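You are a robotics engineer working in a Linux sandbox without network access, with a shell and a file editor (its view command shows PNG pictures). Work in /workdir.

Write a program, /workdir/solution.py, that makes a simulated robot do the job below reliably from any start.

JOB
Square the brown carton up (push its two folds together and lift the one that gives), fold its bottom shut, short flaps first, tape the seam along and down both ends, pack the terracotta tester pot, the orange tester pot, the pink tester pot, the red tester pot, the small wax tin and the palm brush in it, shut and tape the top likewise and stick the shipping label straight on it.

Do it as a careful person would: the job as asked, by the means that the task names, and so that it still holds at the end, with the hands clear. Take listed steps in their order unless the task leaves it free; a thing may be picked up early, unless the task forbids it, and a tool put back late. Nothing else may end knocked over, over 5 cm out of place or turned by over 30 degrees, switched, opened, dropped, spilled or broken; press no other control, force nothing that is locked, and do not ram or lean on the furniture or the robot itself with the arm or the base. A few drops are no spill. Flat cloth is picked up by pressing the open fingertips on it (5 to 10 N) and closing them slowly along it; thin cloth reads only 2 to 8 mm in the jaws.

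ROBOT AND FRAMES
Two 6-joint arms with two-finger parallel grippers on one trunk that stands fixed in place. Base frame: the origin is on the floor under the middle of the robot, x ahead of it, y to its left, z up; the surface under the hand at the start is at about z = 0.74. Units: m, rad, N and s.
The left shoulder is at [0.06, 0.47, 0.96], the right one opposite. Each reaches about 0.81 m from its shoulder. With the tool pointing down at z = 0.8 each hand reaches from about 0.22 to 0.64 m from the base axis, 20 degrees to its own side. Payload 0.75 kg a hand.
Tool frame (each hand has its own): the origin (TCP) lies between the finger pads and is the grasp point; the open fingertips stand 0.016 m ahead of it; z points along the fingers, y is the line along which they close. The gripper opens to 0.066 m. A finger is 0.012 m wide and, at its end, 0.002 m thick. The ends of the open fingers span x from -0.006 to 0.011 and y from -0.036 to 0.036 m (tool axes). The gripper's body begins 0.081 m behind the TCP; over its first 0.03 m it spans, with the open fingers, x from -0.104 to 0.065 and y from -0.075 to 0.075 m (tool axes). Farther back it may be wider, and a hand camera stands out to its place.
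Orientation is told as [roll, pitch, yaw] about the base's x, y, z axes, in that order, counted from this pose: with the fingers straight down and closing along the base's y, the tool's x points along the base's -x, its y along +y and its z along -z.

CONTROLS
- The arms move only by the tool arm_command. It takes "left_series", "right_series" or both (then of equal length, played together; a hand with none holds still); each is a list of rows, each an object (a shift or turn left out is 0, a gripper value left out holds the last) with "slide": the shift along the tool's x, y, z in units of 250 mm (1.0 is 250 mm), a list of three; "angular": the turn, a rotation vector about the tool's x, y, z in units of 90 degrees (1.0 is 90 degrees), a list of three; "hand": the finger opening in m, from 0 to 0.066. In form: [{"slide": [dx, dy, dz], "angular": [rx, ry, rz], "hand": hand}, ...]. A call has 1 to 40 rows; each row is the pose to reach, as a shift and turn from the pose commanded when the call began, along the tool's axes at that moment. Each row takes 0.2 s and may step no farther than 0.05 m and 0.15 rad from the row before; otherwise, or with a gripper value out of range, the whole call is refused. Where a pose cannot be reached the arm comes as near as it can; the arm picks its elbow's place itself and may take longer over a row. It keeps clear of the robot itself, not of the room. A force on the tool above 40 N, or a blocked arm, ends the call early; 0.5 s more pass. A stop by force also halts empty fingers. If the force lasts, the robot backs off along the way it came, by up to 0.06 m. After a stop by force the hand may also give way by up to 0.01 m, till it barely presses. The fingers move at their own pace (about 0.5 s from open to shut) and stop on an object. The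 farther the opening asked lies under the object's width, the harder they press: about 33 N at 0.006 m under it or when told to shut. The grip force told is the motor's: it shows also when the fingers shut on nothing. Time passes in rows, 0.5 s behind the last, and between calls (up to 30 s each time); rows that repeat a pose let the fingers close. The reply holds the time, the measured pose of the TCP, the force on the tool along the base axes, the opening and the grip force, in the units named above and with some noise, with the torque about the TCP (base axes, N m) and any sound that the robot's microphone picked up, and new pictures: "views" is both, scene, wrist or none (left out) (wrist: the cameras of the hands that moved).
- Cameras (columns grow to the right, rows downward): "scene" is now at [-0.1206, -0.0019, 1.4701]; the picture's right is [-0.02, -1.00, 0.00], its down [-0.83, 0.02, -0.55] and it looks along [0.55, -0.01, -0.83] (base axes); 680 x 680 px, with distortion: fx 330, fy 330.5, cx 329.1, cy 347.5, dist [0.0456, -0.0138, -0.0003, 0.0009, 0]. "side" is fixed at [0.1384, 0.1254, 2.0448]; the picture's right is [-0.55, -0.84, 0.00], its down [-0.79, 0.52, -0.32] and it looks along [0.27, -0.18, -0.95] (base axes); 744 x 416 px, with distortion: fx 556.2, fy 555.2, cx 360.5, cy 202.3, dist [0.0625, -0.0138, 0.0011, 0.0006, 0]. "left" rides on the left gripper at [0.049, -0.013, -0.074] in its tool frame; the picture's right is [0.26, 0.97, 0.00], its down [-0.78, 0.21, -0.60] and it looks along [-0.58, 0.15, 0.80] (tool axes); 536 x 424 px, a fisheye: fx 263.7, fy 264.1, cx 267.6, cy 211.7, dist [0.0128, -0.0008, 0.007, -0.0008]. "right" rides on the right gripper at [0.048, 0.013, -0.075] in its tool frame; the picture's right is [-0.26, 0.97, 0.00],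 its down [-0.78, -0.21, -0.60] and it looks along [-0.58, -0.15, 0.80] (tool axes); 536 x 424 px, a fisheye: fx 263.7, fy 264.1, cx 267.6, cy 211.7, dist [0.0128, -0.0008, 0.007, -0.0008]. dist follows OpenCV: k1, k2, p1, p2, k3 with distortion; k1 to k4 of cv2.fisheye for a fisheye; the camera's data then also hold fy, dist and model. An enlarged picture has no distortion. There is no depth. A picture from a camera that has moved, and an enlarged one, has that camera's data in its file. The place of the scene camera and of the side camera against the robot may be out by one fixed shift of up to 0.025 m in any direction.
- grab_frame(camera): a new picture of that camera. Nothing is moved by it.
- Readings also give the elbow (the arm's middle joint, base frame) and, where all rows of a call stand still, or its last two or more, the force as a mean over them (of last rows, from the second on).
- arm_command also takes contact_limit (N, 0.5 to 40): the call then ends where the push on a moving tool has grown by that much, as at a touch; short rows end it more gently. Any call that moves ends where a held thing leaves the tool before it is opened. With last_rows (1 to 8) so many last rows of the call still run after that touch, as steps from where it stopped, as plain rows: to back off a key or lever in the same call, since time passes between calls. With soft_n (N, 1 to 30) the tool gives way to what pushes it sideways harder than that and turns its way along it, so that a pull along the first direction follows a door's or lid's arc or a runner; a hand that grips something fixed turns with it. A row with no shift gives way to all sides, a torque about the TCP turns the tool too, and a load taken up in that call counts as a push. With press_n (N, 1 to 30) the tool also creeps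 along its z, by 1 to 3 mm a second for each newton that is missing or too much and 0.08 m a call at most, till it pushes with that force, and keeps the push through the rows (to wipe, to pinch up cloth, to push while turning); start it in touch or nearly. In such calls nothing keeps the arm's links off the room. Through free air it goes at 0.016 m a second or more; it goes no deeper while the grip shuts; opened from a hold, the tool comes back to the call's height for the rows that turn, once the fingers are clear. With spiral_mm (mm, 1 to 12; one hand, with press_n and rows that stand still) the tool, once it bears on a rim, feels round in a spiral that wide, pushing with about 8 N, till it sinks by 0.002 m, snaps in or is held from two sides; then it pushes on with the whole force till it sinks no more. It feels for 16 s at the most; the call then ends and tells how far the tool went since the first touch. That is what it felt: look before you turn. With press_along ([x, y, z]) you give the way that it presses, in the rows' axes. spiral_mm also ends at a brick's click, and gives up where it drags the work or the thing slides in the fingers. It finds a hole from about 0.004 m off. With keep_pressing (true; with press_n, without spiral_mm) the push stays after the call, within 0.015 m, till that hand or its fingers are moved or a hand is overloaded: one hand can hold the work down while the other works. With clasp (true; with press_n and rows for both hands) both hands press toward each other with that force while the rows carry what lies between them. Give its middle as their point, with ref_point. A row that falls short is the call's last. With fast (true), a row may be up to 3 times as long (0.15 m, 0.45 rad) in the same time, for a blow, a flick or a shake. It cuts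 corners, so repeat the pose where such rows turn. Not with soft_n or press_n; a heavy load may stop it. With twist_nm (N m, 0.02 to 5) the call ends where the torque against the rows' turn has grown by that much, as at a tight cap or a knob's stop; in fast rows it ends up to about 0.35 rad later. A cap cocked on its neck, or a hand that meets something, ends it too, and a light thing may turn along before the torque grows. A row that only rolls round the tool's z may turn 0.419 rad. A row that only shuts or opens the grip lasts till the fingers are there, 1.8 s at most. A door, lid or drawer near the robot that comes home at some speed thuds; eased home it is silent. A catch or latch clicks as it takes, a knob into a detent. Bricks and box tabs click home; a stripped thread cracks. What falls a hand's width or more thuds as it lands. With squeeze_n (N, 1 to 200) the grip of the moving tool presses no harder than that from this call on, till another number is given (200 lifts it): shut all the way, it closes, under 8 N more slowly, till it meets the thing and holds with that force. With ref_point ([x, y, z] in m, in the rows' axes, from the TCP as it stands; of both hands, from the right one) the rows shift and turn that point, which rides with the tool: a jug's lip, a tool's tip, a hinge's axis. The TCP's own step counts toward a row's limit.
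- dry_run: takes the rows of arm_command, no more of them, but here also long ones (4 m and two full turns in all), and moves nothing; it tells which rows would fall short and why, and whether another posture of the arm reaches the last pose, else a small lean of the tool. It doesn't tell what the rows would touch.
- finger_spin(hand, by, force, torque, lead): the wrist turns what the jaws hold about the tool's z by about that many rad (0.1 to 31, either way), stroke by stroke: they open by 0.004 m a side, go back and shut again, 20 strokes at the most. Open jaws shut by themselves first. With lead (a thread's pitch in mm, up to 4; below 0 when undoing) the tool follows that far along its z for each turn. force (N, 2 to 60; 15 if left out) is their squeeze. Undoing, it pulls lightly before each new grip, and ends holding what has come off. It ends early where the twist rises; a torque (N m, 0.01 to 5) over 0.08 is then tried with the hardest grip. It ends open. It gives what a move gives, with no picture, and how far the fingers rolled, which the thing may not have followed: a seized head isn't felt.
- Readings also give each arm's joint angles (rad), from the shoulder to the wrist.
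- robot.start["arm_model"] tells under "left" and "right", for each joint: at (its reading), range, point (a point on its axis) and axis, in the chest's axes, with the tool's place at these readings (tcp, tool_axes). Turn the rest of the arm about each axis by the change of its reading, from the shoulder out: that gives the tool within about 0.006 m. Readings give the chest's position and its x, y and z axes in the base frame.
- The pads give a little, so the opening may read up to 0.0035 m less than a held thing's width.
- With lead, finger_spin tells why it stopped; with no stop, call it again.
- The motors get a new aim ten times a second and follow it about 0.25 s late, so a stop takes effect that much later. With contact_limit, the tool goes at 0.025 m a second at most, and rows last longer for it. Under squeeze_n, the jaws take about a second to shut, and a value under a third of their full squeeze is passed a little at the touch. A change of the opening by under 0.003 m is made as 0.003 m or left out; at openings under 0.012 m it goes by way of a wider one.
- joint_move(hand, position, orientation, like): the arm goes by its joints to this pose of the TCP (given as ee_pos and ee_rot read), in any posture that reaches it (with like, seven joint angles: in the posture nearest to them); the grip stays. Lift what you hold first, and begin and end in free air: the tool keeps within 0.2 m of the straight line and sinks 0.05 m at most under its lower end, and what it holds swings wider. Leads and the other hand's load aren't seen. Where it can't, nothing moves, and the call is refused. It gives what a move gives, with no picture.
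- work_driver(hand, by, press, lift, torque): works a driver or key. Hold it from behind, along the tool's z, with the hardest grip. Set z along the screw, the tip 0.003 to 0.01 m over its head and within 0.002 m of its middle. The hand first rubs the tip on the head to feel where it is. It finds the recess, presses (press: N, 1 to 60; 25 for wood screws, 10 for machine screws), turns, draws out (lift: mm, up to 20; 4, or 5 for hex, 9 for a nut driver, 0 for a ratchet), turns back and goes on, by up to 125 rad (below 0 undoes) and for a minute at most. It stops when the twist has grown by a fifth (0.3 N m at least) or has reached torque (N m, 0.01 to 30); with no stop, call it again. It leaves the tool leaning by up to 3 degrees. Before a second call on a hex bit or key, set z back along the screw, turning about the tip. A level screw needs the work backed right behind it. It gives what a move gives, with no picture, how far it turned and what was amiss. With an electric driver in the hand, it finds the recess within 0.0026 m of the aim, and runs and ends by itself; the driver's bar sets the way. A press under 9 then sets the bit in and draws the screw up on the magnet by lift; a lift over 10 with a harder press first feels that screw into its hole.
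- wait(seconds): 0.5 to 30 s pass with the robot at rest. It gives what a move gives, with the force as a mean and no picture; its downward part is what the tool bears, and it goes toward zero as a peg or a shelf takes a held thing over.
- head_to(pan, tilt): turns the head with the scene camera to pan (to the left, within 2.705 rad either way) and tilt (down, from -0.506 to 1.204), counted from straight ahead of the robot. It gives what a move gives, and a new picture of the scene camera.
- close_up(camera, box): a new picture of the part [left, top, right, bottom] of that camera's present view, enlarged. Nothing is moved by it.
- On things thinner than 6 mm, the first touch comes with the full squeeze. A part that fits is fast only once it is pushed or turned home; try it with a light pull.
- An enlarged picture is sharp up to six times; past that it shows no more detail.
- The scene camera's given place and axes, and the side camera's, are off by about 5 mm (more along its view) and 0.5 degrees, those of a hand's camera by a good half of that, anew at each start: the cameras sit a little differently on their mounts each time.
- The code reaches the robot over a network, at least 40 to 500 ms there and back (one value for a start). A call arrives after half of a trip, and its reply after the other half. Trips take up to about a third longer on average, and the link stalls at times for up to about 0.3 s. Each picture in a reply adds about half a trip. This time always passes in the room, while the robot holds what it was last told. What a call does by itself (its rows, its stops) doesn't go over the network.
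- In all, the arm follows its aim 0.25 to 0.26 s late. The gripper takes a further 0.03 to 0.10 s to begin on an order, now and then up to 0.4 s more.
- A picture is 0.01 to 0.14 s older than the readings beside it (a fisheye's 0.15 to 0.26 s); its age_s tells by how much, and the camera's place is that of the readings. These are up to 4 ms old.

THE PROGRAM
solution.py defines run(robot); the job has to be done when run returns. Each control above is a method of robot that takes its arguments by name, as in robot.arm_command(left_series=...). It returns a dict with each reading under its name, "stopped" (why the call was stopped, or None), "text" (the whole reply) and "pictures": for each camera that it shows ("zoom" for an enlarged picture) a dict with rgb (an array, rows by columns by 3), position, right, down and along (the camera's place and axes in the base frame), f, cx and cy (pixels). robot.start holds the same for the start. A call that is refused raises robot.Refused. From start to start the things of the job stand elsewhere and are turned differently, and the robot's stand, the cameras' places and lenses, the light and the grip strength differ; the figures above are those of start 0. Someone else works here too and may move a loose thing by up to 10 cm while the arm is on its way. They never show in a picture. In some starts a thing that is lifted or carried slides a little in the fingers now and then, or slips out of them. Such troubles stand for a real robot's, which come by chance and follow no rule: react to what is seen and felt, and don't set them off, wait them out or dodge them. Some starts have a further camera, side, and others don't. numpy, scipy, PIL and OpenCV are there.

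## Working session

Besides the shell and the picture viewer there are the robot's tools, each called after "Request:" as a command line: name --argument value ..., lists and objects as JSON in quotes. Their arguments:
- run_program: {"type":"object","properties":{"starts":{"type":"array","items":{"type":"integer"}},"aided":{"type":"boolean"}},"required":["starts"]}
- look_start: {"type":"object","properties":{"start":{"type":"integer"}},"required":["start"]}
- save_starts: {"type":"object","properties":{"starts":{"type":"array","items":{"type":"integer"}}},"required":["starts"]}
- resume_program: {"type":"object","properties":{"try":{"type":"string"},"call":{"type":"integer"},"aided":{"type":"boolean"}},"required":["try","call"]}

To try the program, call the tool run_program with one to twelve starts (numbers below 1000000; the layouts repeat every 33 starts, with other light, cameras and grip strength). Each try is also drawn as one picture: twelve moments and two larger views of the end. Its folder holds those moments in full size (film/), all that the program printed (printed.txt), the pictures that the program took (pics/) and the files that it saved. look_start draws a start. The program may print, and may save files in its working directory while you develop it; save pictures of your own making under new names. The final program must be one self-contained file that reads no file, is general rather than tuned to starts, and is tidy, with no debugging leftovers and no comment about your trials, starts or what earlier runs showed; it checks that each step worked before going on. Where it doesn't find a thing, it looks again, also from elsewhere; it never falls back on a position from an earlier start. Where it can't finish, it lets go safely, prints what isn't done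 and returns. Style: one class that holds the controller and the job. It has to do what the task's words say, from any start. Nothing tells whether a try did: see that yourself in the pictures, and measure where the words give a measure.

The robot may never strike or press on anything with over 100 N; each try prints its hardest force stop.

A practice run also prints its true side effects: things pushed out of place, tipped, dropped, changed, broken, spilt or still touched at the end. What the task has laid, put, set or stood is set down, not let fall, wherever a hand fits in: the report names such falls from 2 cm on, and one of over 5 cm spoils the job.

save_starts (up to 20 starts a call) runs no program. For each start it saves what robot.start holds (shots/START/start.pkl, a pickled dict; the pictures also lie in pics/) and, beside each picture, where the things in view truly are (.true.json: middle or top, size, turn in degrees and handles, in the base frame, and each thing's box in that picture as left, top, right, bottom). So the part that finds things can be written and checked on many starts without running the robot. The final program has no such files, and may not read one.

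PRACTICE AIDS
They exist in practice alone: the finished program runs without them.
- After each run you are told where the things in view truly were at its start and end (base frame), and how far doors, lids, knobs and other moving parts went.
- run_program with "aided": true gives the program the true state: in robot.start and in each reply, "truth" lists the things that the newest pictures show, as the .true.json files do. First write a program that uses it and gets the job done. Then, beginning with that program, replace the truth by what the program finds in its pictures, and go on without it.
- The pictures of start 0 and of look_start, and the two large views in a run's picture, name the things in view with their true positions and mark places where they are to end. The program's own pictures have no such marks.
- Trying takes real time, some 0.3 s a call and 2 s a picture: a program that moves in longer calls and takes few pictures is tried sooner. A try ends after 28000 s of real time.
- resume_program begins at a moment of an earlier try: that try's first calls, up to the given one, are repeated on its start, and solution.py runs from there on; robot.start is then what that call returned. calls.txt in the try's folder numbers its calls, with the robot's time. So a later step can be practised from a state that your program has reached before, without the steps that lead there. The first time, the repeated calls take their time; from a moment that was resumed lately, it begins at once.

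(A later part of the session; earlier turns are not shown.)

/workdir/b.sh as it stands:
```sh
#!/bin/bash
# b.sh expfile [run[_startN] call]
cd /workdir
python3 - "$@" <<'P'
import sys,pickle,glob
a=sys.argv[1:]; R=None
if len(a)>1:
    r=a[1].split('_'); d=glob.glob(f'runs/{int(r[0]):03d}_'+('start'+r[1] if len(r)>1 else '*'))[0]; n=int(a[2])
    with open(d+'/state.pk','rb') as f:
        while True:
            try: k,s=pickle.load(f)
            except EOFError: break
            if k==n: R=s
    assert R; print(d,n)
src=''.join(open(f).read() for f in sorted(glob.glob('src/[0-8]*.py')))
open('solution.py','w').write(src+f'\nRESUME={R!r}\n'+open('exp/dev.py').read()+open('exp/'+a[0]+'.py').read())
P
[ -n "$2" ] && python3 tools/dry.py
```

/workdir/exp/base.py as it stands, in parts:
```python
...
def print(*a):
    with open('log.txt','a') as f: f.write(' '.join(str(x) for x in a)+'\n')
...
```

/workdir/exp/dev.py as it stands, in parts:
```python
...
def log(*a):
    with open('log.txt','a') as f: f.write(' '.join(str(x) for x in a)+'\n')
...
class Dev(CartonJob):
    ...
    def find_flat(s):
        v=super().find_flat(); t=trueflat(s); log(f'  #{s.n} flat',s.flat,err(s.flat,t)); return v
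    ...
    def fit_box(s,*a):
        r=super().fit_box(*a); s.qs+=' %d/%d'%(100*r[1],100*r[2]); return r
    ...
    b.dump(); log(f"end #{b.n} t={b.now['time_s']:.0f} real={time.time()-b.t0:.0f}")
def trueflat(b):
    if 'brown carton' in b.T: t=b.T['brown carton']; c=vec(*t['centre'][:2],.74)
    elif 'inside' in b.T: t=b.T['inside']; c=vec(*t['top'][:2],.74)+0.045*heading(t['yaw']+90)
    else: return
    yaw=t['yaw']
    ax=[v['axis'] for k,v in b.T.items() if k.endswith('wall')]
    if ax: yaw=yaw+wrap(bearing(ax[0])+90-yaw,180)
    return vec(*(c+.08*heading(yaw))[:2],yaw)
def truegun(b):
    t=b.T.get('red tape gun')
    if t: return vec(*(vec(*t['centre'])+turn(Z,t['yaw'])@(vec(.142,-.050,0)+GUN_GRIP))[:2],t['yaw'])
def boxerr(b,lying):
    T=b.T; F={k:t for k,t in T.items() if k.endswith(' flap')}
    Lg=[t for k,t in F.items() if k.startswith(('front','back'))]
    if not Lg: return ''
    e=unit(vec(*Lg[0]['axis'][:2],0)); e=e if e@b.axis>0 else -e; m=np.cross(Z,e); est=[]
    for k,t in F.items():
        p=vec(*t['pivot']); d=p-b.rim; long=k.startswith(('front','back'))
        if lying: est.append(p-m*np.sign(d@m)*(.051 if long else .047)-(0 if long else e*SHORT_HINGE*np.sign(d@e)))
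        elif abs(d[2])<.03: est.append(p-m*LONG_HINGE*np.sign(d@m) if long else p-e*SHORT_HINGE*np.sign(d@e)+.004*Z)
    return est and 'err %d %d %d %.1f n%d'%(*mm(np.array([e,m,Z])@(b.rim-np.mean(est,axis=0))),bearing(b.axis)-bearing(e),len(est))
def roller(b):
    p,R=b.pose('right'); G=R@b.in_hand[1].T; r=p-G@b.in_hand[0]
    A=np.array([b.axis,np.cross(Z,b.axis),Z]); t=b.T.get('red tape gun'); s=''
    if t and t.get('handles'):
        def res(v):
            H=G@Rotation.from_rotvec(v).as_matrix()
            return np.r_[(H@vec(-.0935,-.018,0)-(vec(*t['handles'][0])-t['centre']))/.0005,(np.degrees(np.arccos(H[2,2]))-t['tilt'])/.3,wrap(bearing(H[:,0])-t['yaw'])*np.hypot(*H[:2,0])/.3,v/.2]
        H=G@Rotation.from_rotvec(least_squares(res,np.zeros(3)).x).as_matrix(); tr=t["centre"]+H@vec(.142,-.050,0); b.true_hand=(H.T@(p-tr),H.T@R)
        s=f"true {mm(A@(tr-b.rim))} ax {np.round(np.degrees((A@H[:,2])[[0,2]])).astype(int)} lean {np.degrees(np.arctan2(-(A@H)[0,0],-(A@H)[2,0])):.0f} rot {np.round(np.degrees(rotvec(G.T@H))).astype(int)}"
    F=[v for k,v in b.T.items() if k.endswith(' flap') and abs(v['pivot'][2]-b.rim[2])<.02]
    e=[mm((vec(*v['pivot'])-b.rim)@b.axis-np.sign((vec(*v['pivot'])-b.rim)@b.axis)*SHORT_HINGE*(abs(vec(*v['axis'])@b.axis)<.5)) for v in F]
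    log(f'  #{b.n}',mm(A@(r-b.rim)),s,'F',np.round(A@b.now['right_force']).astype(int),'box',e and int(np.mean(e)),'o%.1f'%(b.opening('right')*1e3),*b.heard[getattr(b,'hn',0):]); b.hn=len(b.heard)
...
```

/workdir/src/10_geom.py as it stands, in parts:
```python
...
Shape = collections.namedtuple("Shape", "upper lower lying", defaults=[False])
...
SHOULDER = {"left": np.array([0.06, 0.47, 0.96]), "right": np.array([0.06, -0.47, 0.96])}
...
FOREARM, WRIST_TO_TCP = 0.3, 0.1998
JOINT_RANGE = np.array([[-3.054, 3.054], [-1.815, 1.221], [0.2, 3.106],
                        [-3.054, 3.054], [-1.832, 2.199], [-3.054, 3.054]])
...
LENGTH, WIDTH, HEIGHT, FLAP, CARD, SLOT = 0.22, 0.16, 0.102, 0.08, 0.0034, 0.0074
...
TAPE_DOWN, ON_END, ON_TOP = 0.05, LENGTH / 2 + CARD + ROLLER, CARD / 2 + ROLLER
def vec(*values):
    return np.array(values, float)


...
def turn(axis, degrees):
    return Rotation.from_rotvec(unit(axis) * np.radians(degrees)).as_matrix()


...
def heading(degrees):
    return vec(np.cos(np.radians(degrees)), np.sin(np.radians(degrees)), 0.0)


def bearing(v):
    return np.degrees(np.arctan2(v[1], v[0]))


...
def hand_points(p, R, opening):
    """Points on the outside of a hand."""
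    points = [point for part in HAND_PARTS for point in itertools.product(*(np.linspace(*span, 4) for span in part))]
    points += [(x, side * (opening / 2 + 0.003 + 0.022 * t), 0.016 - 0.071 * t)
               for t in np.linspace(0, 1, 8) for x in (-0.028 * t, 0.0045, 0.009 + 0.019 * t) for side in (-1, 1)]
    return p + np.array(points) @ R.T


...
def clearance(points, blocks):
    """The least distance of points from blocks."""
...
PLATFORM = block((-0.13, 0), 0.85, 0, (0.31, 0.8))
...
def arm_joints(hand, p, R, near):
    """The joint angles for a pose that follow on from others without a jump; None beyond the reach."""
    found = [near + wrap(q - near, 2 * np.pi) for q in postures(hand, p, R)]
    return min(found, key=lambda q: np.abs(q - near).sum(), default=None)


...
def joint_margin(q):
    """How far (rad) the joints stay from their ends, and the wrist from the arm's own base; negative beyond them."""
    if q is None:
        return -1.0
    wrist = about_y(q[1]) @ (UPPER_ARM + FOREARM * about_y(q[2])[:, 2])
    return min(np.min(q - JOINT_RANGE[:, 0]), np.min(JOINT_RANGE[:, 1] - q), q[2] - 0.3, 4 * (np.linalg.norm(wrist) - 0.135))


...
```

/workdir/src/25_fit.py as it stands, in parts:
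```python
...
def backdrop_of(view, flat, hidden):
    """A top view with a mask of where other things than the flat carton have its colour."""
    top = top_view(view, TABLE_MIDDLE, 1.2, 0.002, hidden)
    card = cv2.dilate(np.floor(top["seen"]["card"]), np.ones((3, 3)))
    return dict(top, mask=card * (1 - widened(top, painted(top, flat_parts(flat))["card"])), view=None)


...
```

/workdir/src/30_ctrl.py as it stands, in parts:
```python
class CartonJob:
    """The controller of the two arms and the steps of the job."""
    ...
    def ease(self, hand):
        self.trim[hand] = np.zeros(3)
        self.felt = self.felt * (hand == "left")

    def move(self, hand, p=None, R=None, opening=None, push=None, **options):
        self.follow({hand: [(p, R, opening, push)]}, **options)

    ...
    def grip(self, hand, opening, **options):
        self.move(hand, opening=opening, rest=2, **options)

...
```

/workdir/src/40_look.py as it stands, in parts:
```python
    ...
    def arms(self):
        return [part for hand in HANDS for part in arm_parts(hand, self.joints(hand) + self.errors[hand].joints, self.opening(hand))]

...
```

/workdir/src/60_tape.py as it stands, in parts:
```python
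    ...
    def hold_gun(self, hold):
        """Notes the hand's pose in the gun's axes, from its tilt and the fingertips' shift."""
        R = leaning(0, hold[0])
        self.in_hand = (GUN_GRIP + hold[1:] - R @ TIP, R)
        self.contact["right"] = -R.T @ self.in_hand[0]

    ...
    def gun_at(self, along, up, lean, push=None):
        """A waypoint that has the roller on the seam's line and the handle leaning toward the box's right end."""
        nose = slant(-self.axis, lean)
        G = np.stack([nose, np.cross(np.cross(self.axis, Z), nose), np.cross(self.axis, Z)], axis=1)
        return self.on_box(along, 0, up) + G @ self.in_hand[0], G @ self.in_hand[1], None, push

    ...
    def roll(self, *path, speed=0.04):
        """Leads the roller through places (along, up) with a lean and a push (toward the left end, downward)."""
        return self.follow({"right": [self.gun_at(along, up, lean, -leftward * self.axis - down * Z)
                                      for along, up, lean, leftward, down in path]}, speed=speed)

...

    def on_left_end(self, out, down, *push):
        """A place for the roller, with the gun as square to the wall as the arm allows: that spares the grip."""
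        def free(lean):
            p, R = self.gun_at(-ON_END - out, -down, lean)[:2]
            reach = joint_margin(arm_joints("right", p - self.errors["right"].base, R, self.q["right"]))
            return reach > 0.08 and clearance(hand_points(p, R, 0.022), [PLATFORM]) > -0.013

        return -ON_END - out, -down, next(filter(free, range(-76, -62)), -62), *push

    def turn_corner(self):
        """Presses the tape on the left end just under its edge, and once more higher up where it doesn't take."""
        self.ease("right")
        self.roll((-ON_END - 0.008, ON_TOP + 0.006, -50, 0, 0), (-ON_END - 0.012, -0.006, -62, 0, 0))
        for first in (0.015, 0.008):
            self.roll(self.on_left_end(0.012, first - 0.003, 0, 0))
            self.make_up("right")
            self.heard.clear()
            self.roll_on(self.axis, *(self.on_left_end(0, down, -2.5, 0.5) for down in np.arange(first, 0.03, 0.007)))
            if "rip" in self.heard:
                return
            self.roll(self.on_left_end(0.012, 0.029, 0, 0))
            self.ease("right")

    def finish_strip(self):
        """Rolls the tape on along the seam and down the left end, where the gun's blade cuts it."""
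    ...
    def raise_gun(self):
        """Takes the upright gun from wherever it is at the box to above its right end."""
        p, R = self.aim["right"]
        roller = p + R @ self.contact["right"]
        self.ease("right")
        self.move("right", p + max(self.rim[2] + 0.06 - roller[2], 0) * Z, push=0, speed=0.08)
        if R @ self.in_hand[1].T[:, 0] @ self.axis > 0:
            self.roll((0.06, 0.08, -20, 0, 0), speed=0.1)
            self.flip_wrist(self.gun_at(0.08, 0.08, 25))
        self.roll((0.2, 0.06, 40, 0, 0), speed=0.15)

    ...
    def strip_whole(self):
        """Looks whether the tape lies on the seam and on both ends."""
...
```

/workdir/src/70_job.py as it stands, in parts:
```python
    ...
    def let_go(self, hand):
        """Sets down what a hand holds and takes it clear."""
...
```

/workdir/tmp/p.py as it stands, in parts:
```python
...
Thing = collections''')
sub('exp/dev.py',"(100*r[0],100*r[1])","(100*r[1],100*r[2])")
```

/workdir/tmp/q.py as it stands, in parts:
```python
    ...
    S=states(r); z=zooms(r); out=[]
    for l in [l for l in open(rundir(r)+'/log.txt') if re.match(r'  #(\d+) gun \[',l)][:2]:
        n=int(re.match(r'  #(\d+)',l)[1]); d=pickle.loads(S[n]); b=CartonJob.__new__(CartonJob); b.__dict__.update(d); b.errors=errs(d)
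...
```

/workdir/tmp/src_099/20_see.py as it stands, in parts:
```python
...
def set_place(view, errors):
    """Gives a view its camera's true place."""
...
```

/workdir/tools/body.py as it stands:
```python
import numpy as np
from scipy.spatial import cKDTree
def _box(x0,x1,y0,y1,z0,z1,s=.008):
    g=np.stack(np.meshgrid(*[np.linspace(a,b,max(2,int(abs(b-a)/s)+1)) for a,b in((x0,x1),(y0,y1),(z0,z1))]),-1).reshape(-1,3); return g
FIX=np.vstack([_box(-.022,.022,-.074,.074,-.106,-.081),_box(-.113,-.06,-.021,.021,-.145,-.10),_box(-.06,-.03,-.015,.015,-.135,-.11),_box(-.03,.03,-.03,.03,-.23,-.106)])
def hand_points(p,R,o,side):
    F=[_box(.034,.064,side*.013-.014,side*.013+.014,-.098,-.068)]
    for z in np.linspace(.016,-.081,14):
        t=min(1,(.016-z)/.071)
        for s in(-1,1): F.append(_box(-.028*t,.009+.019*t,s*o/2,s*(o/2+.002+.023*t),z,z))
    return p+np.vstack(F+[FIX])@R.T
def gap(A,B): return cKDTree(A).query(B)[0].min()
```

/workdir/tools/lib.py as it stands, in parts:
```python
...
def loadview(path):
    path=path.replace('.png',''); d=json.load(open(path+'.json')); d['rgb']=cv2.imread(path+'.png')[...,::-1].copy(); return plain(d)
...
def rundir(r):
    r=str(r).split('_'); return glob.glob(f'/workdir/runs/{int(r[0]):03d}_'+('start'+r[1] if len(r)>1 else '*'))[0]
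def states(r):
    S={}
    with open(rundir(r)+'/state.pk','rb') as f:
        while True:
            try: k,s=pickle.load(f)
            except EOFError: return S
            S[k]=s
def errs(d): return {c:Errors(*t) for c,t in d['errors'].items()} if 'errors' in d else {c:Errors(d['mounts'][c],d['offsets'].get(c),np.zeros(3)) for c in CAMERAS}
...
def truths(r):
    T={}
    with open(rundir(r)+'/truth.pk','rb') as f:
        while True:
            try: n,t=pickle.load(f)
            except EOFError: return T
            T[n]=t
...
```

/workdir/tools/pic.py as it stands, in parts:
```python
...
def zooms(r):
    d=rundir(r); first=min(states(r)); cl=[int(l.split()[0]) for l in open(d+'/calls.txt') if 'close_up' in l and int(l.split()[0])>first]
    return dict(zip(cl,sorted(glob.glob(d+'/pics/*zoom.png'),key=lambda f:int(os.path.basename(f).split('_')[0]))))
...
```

```bash
cd /workdir && cat > tmp/bx.py <<'E'
import re,sys
from tools.pic import *
dev=open('exp/dev.py').read(); exec(dev[dev.index('def boxerr'):dev.index('def roller')]); exec(dev[dev.index('def trueflat'):dev.index('def truegun')])
def mm(v): return np.round(np.asarray(v,float)*1000).astype(int)
def mk(d):
    b=CartonJob.__new__(CartonJob); b.__dict__.update(d); b.errors=errs(d)
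    b.joints=lambda h:d['q'][h]-b.errors[h].joints; b.opening=lambda h:.066; return b
def scene(f,b,back):
    v=loadview(f); v.update(camera='scene',q=None,table=b.tables['scene'],backdrop=back); return set_place(v,b.errors)
E=[[],[]]
for r in sys.argv[1:]:
    S=states(r); z=zooms(r); TR=truths(r); L=open(rundir(r)+'/log.txt').read().split('\n')
    n=int(next(re.match(r'  #(\d+) gun',l) for l in L if re.match(r'  #(\d+) gun',l))[1]); b=mk(pickle.loads(S[n]))
    back=backdrop_of(scene(sorted(glob.glob(rundir(r)+'/pics/*_scene.png'))[1],b,None),b.flat,b.arms())
    out=[]
    for l in L:
        m=re.match(r'  #(\d+) box .* skew \S+ (\(.*\)) (\d+) (True|False)',l)
        if m:
            n=int(m[1]); shape=Shape(eval(m[2]),int(m[3]),m[4]=='True')
            if n not in S or n not in z: continue
            o=[]
            for k,bk in enumerate((None,back)):
                b=mk(pickle.loads(S[n])); v=scene(z[n],b,bk); b.look_close=lambda *a:v
                f=b.fit_box(shape,.5); b.rim,b.axis=f.rim,f.axis; b.T=TR[n]; e=boxerr(b,shape.lying)
                if e: E[k].append([f.quality,*map(float,e.split()[1:5])]); o.append('%d:%s'%(100*f.quality,','.join(e.split()[1:5])))
            if o and (np.abs(np.subtract(E[0][-1],E[1][-1]))*[25,.7,.7,0,1.2]).max()>1: out.append(f'#{n} '+' > '.join(o))
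        m=re.match(r'  #(\d+) flat',l)
        if m and int(m[1])>70 and r=='148_46':
            n=int(m[1]); b=mk(pickle.loads(S[n])); b.T=TR[n]; t=trueflat(b)
            print(n,*[ (lambda p:None if p is None else np.round((p-t)*[1e3,1e3,1],1))(find_flat(scene(z[n],b,bk),b.arms())) for bk in (None,back)])
    if r=='148_46':
        for n in (191,192):
            b=mk(pickle.loads(S[n])); b.T=TR[n]; print(n,find_flat(scene(z[n],b,back),b.arms()),trueflat(b))
    print(r,*out,sep=' | ')
for e in E: e=np.array(e); print(len(e),'q',e[:,0].mean().round(3),e[:,0].min().round(2),'rms',np.sqrt((e[:,1:]**2).mean(0)),'max',np.abs(e[:,1:]).max(0))
E
(./py tmp/bx.py 148_36 148_46 148_4 148_16 148_22 148_20 > tmp/o1 2>&1 &  ./py tmp/bx.py 148_21 148_34 148_35 148_38 148_43 148_14 > tmp/o2 2>&1; wait); cat tmp/o1 tmp/o2
```

```text
148_36 | #246 75:5,1,0,4.5 > 92:1,1,0,1.5
168 [ 0.1 -2.2 -0.3] [ 0.2 -2.2 -0.3]
175 [ 0.7 -3.2  0.2] [ 1.3 -3.1  0.3]
183 [-2.  -1.7 -0.6] [ 0.2 -2.  -0. ]
191 [  0.408  -0.258 -89.165] [  0.409  -0.256 -88.282]
192 [  0.408  -0.258 -88.989] [  0.409  -0.256 -88.282]
148_46
148_4 | #175 84:3,0,0,0.3 > 96:5,1,0,0.1 | #176 84:4,0,0,0.3 > 96:5,1,0,0.1 | #201 91:-2,-2,0,-0.2 > 96:-2,-2,0,-0.2 | #202 91:-2,-2,0,-0.3 > 96:-2,-1,0,-0.5 | #394 89:1,0,0,0.4 > 93:2,1,0,0.1 | #714 86:1,0,0,0.4 > 90:1,0,0,0.3 | #742 90:-3,-2,0,0.6 > 97:-2,0,0,-0.8 | #743 91:-3,-1,0,-0.2 > 97:-3,0,0,-0.6
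148_16 | #104 93:2,4,-28,-0.2 > 97:2,2,-28,-0.3 | #119 90:5,6,0,-0.6 > 96:5,6,0,0.2 | #120 90:6,6,0,-0.6 > 96:5,6,0,0.0 | #260 91:2,5,-41,-0.4 > 97:2,2,-41,-0.2
148_22 | #151 91:0,-4,-27,-1.3 > 96:0,-5,-27,-0.9 | #152 91:0,-4,-27,-1.3 > 96:0,-5,-27,-0.9 | #166 88:1,-1,0,0.5 > 93:2,0,0,0.2 | #167 88:2,0,0,0.3 > 94:2,1,0,0.2 | #192 88:-4,-3,0,0.7 > 96:-4,-2,0,0.7 | #193 89:-4,-2,0,0.6 > 96:-4,-3,0,0.5 | #274 91:-1,-4,0,0.9 > 96:0,-4,0,1.1 | #292 92:0,-5,-41,0.3 > 97:0,-5,-41,-0.1 | #306 91:-3,-2,0,0.1 > 96:-2,-2,0,0.0 | #311 91:-3,-2,0,0.2 > 96:-2,-1,0,0.1 | #350 91:-3,-2,0,0.2 > 96:-2,-1,0,0.0 | #376 91:-3,-2,0,0.1 > 96:-2,-1,0,-0.0 | #415 88:-3,-2,0,0.2 > 93:-2,-1,0,0.0 | #452 88:-3,-2,0,0.1 > 93:-3,-1,0,0.0 | #492 88:-3,-2,0,0.2 > 93:-2,-1,0,0.1 | #529 88:-3,-2,0,0.2 > 93:-2,-1,0,0.0 | #566 85:-3,-1,0,-0.1 > 89:-2,-1,0,-0.2 | #601 84:-2,-1,0,-0.1 > 89:-2,-1,0,-0.3 | #630 84:-3,-2,0,-0.1 > 89:-2,-1,0,-0.2 | #665 84:-3,-2,0,-0.0 > 89:-2,-1,0,-0.3 | #700 85:-3,-2,0,-0.1 > 90:-2,-1,0,-0.3 | #735 85:-3,-2,0,-0.0 > 89:-2,-1,0,-0.3 | #769 84:-3,-2,0,-0.1 > 89:-2,-1,0,-0.2 | #808 84:-3,-2,0,-0.0 > 89:-2,-1,0,-0.3 | #841 84:-2,-1,0,-0.1 > 89:-2,-1,0,-0.3 | #875 84:-3,-2,0,-0.1 > 90:-2,-1,0,-0.3 | #878 85:-3,-2,0,-0.1 > 89:-2,-1,0,-0.3 | #903 91:-6,-2,0,0.3 > 97:-6,-1,0,-1.0 | #904 91:-6,-2,0,0.2 > 97:-6,-1,0,-0.8
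148_20 | #165 87:2,2,0,1.4 > 95:2,3,0,0.4 | #166 87:2,2,0,1.2 > 95:2,3,0,0.4
107 q 0.904 0.75 rms [2.886 3.089 9.436 0.612] max [ 6.   6.  41.   4.5]
107 q 0.94 0.89 rms [2.642 2.986 9.436 0.422] max [ 6.   6.  41.   1.5]
148_21 | #255 91:-4,6,0,0.3 > 97:-3,4,0,0.3 | #256 91:-4,6,0,0.2 > 97:-4,4,0,0.3 | #270 87:2,9,0,0.8 > 96:2,9,0,1.0 | #271 87:2,9,0,0.8 > 96:2,9,0,0.9 | #296 84:0,7,0,0.0 > 96:-2,7,0,0.1 | #297 84:0,7,0,-0.1 > 96:-3,6,0,0.7 | #378 88:1,7,0,0.3 > 97:0,7,0,0.5 | #393 87:-2,5,0,0.3 > 96:-3,4,0,0.5 | #407 91:-1,8,0,0.3 > 97:0,8,0,0.6 | #412 92:-1,8,0,0.3 > 97:0,9,0,0.5 | #450 92:0,9,0,0.3 > 97:0,9,0,0.5 | #489 88:-1,9,0,0.3 > 94:0,9,0,0.5 | #528 88:0,9,0,0.4 > 94:0,9,0,0.6 | #564 85:-1,9,0,0.3 > 91:0,8,0,0.6 | #599 86:-1,9,0,0.3 > 90:0,9,0,0.6 | #636 86:-1,8,0,0.2 > 91:0,9,0,0.6 | #671 86:-1,9,0,0.3 > 91:0,9,0,0.6 | #704 85:-1,8,0,0.3 > 90:0,9,0,0.6 | #739 85:-1,9,0,0.2 > 90:0,9,0,0.6 | #742 85:-1,9,0,0.3 > 90:0,9,0,0.6
148_34 | #168 93:2,3,0,-0.2 > 97:2,2,0,-0.3 | #169 93:2,3,0,-0.2 > 97:2,2,0,-0.4
148_35 | #261 91:-2,11,0,0.0 > 98:-2,10,0,0.1 | #262 91:-2,11,0,0.0 > 98:-2,10,0,0.1 | #276 90:1,9,0,0.7 > 96:1,9,0,0.6 | #277 90:2,9,0,0.7 > 96:1,9,0,0.5 | #413 96:1,9,0,0.6 > 97:-1,8,0,0.7 | #769 97:-1,10,0,0.4 > 98:-1,8,0,0.6
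148_38 | #179 88:-3,-5,0,0.0 > 96:-3,-9,0,-0.2 | #180 88:-3,-5,0,0.1 > 96:-3,-9,0,-0.2
148_43 | #271 85:3,4,0,-1.4 > 96:3,-4,0,-0.7 | #272 85:3,4,0,-1.4 > 97:3,-4,0,-0.7 | #286 83:4,-2,0,-0.0 > 95:5,-1,0,0.1 | #287 83:4,-2,0,-0.2 > 95:5,-1,0,0.1
148_14 | #203 89:4,0,-27,0.1 > 96:4,0,-27,-0.4 | #204 89:4,0,-27,0.1 > 96:4,0,-27,-0.4 | #218 86:5,2,0,-0.5 > 96:5,2,0,0.5 | #219 86:5,2,0,-0.6 > 96:5,2,0,0.5
117 q 0.917 0.84 rms [3.    5.77  3.53  0.595] max [ 8.  11.  27.   1.4]
117 q 0.946 0.9 rms [2.971 5.733 3.53  0.575] max [ 8.  10.  27.   1.1]
```

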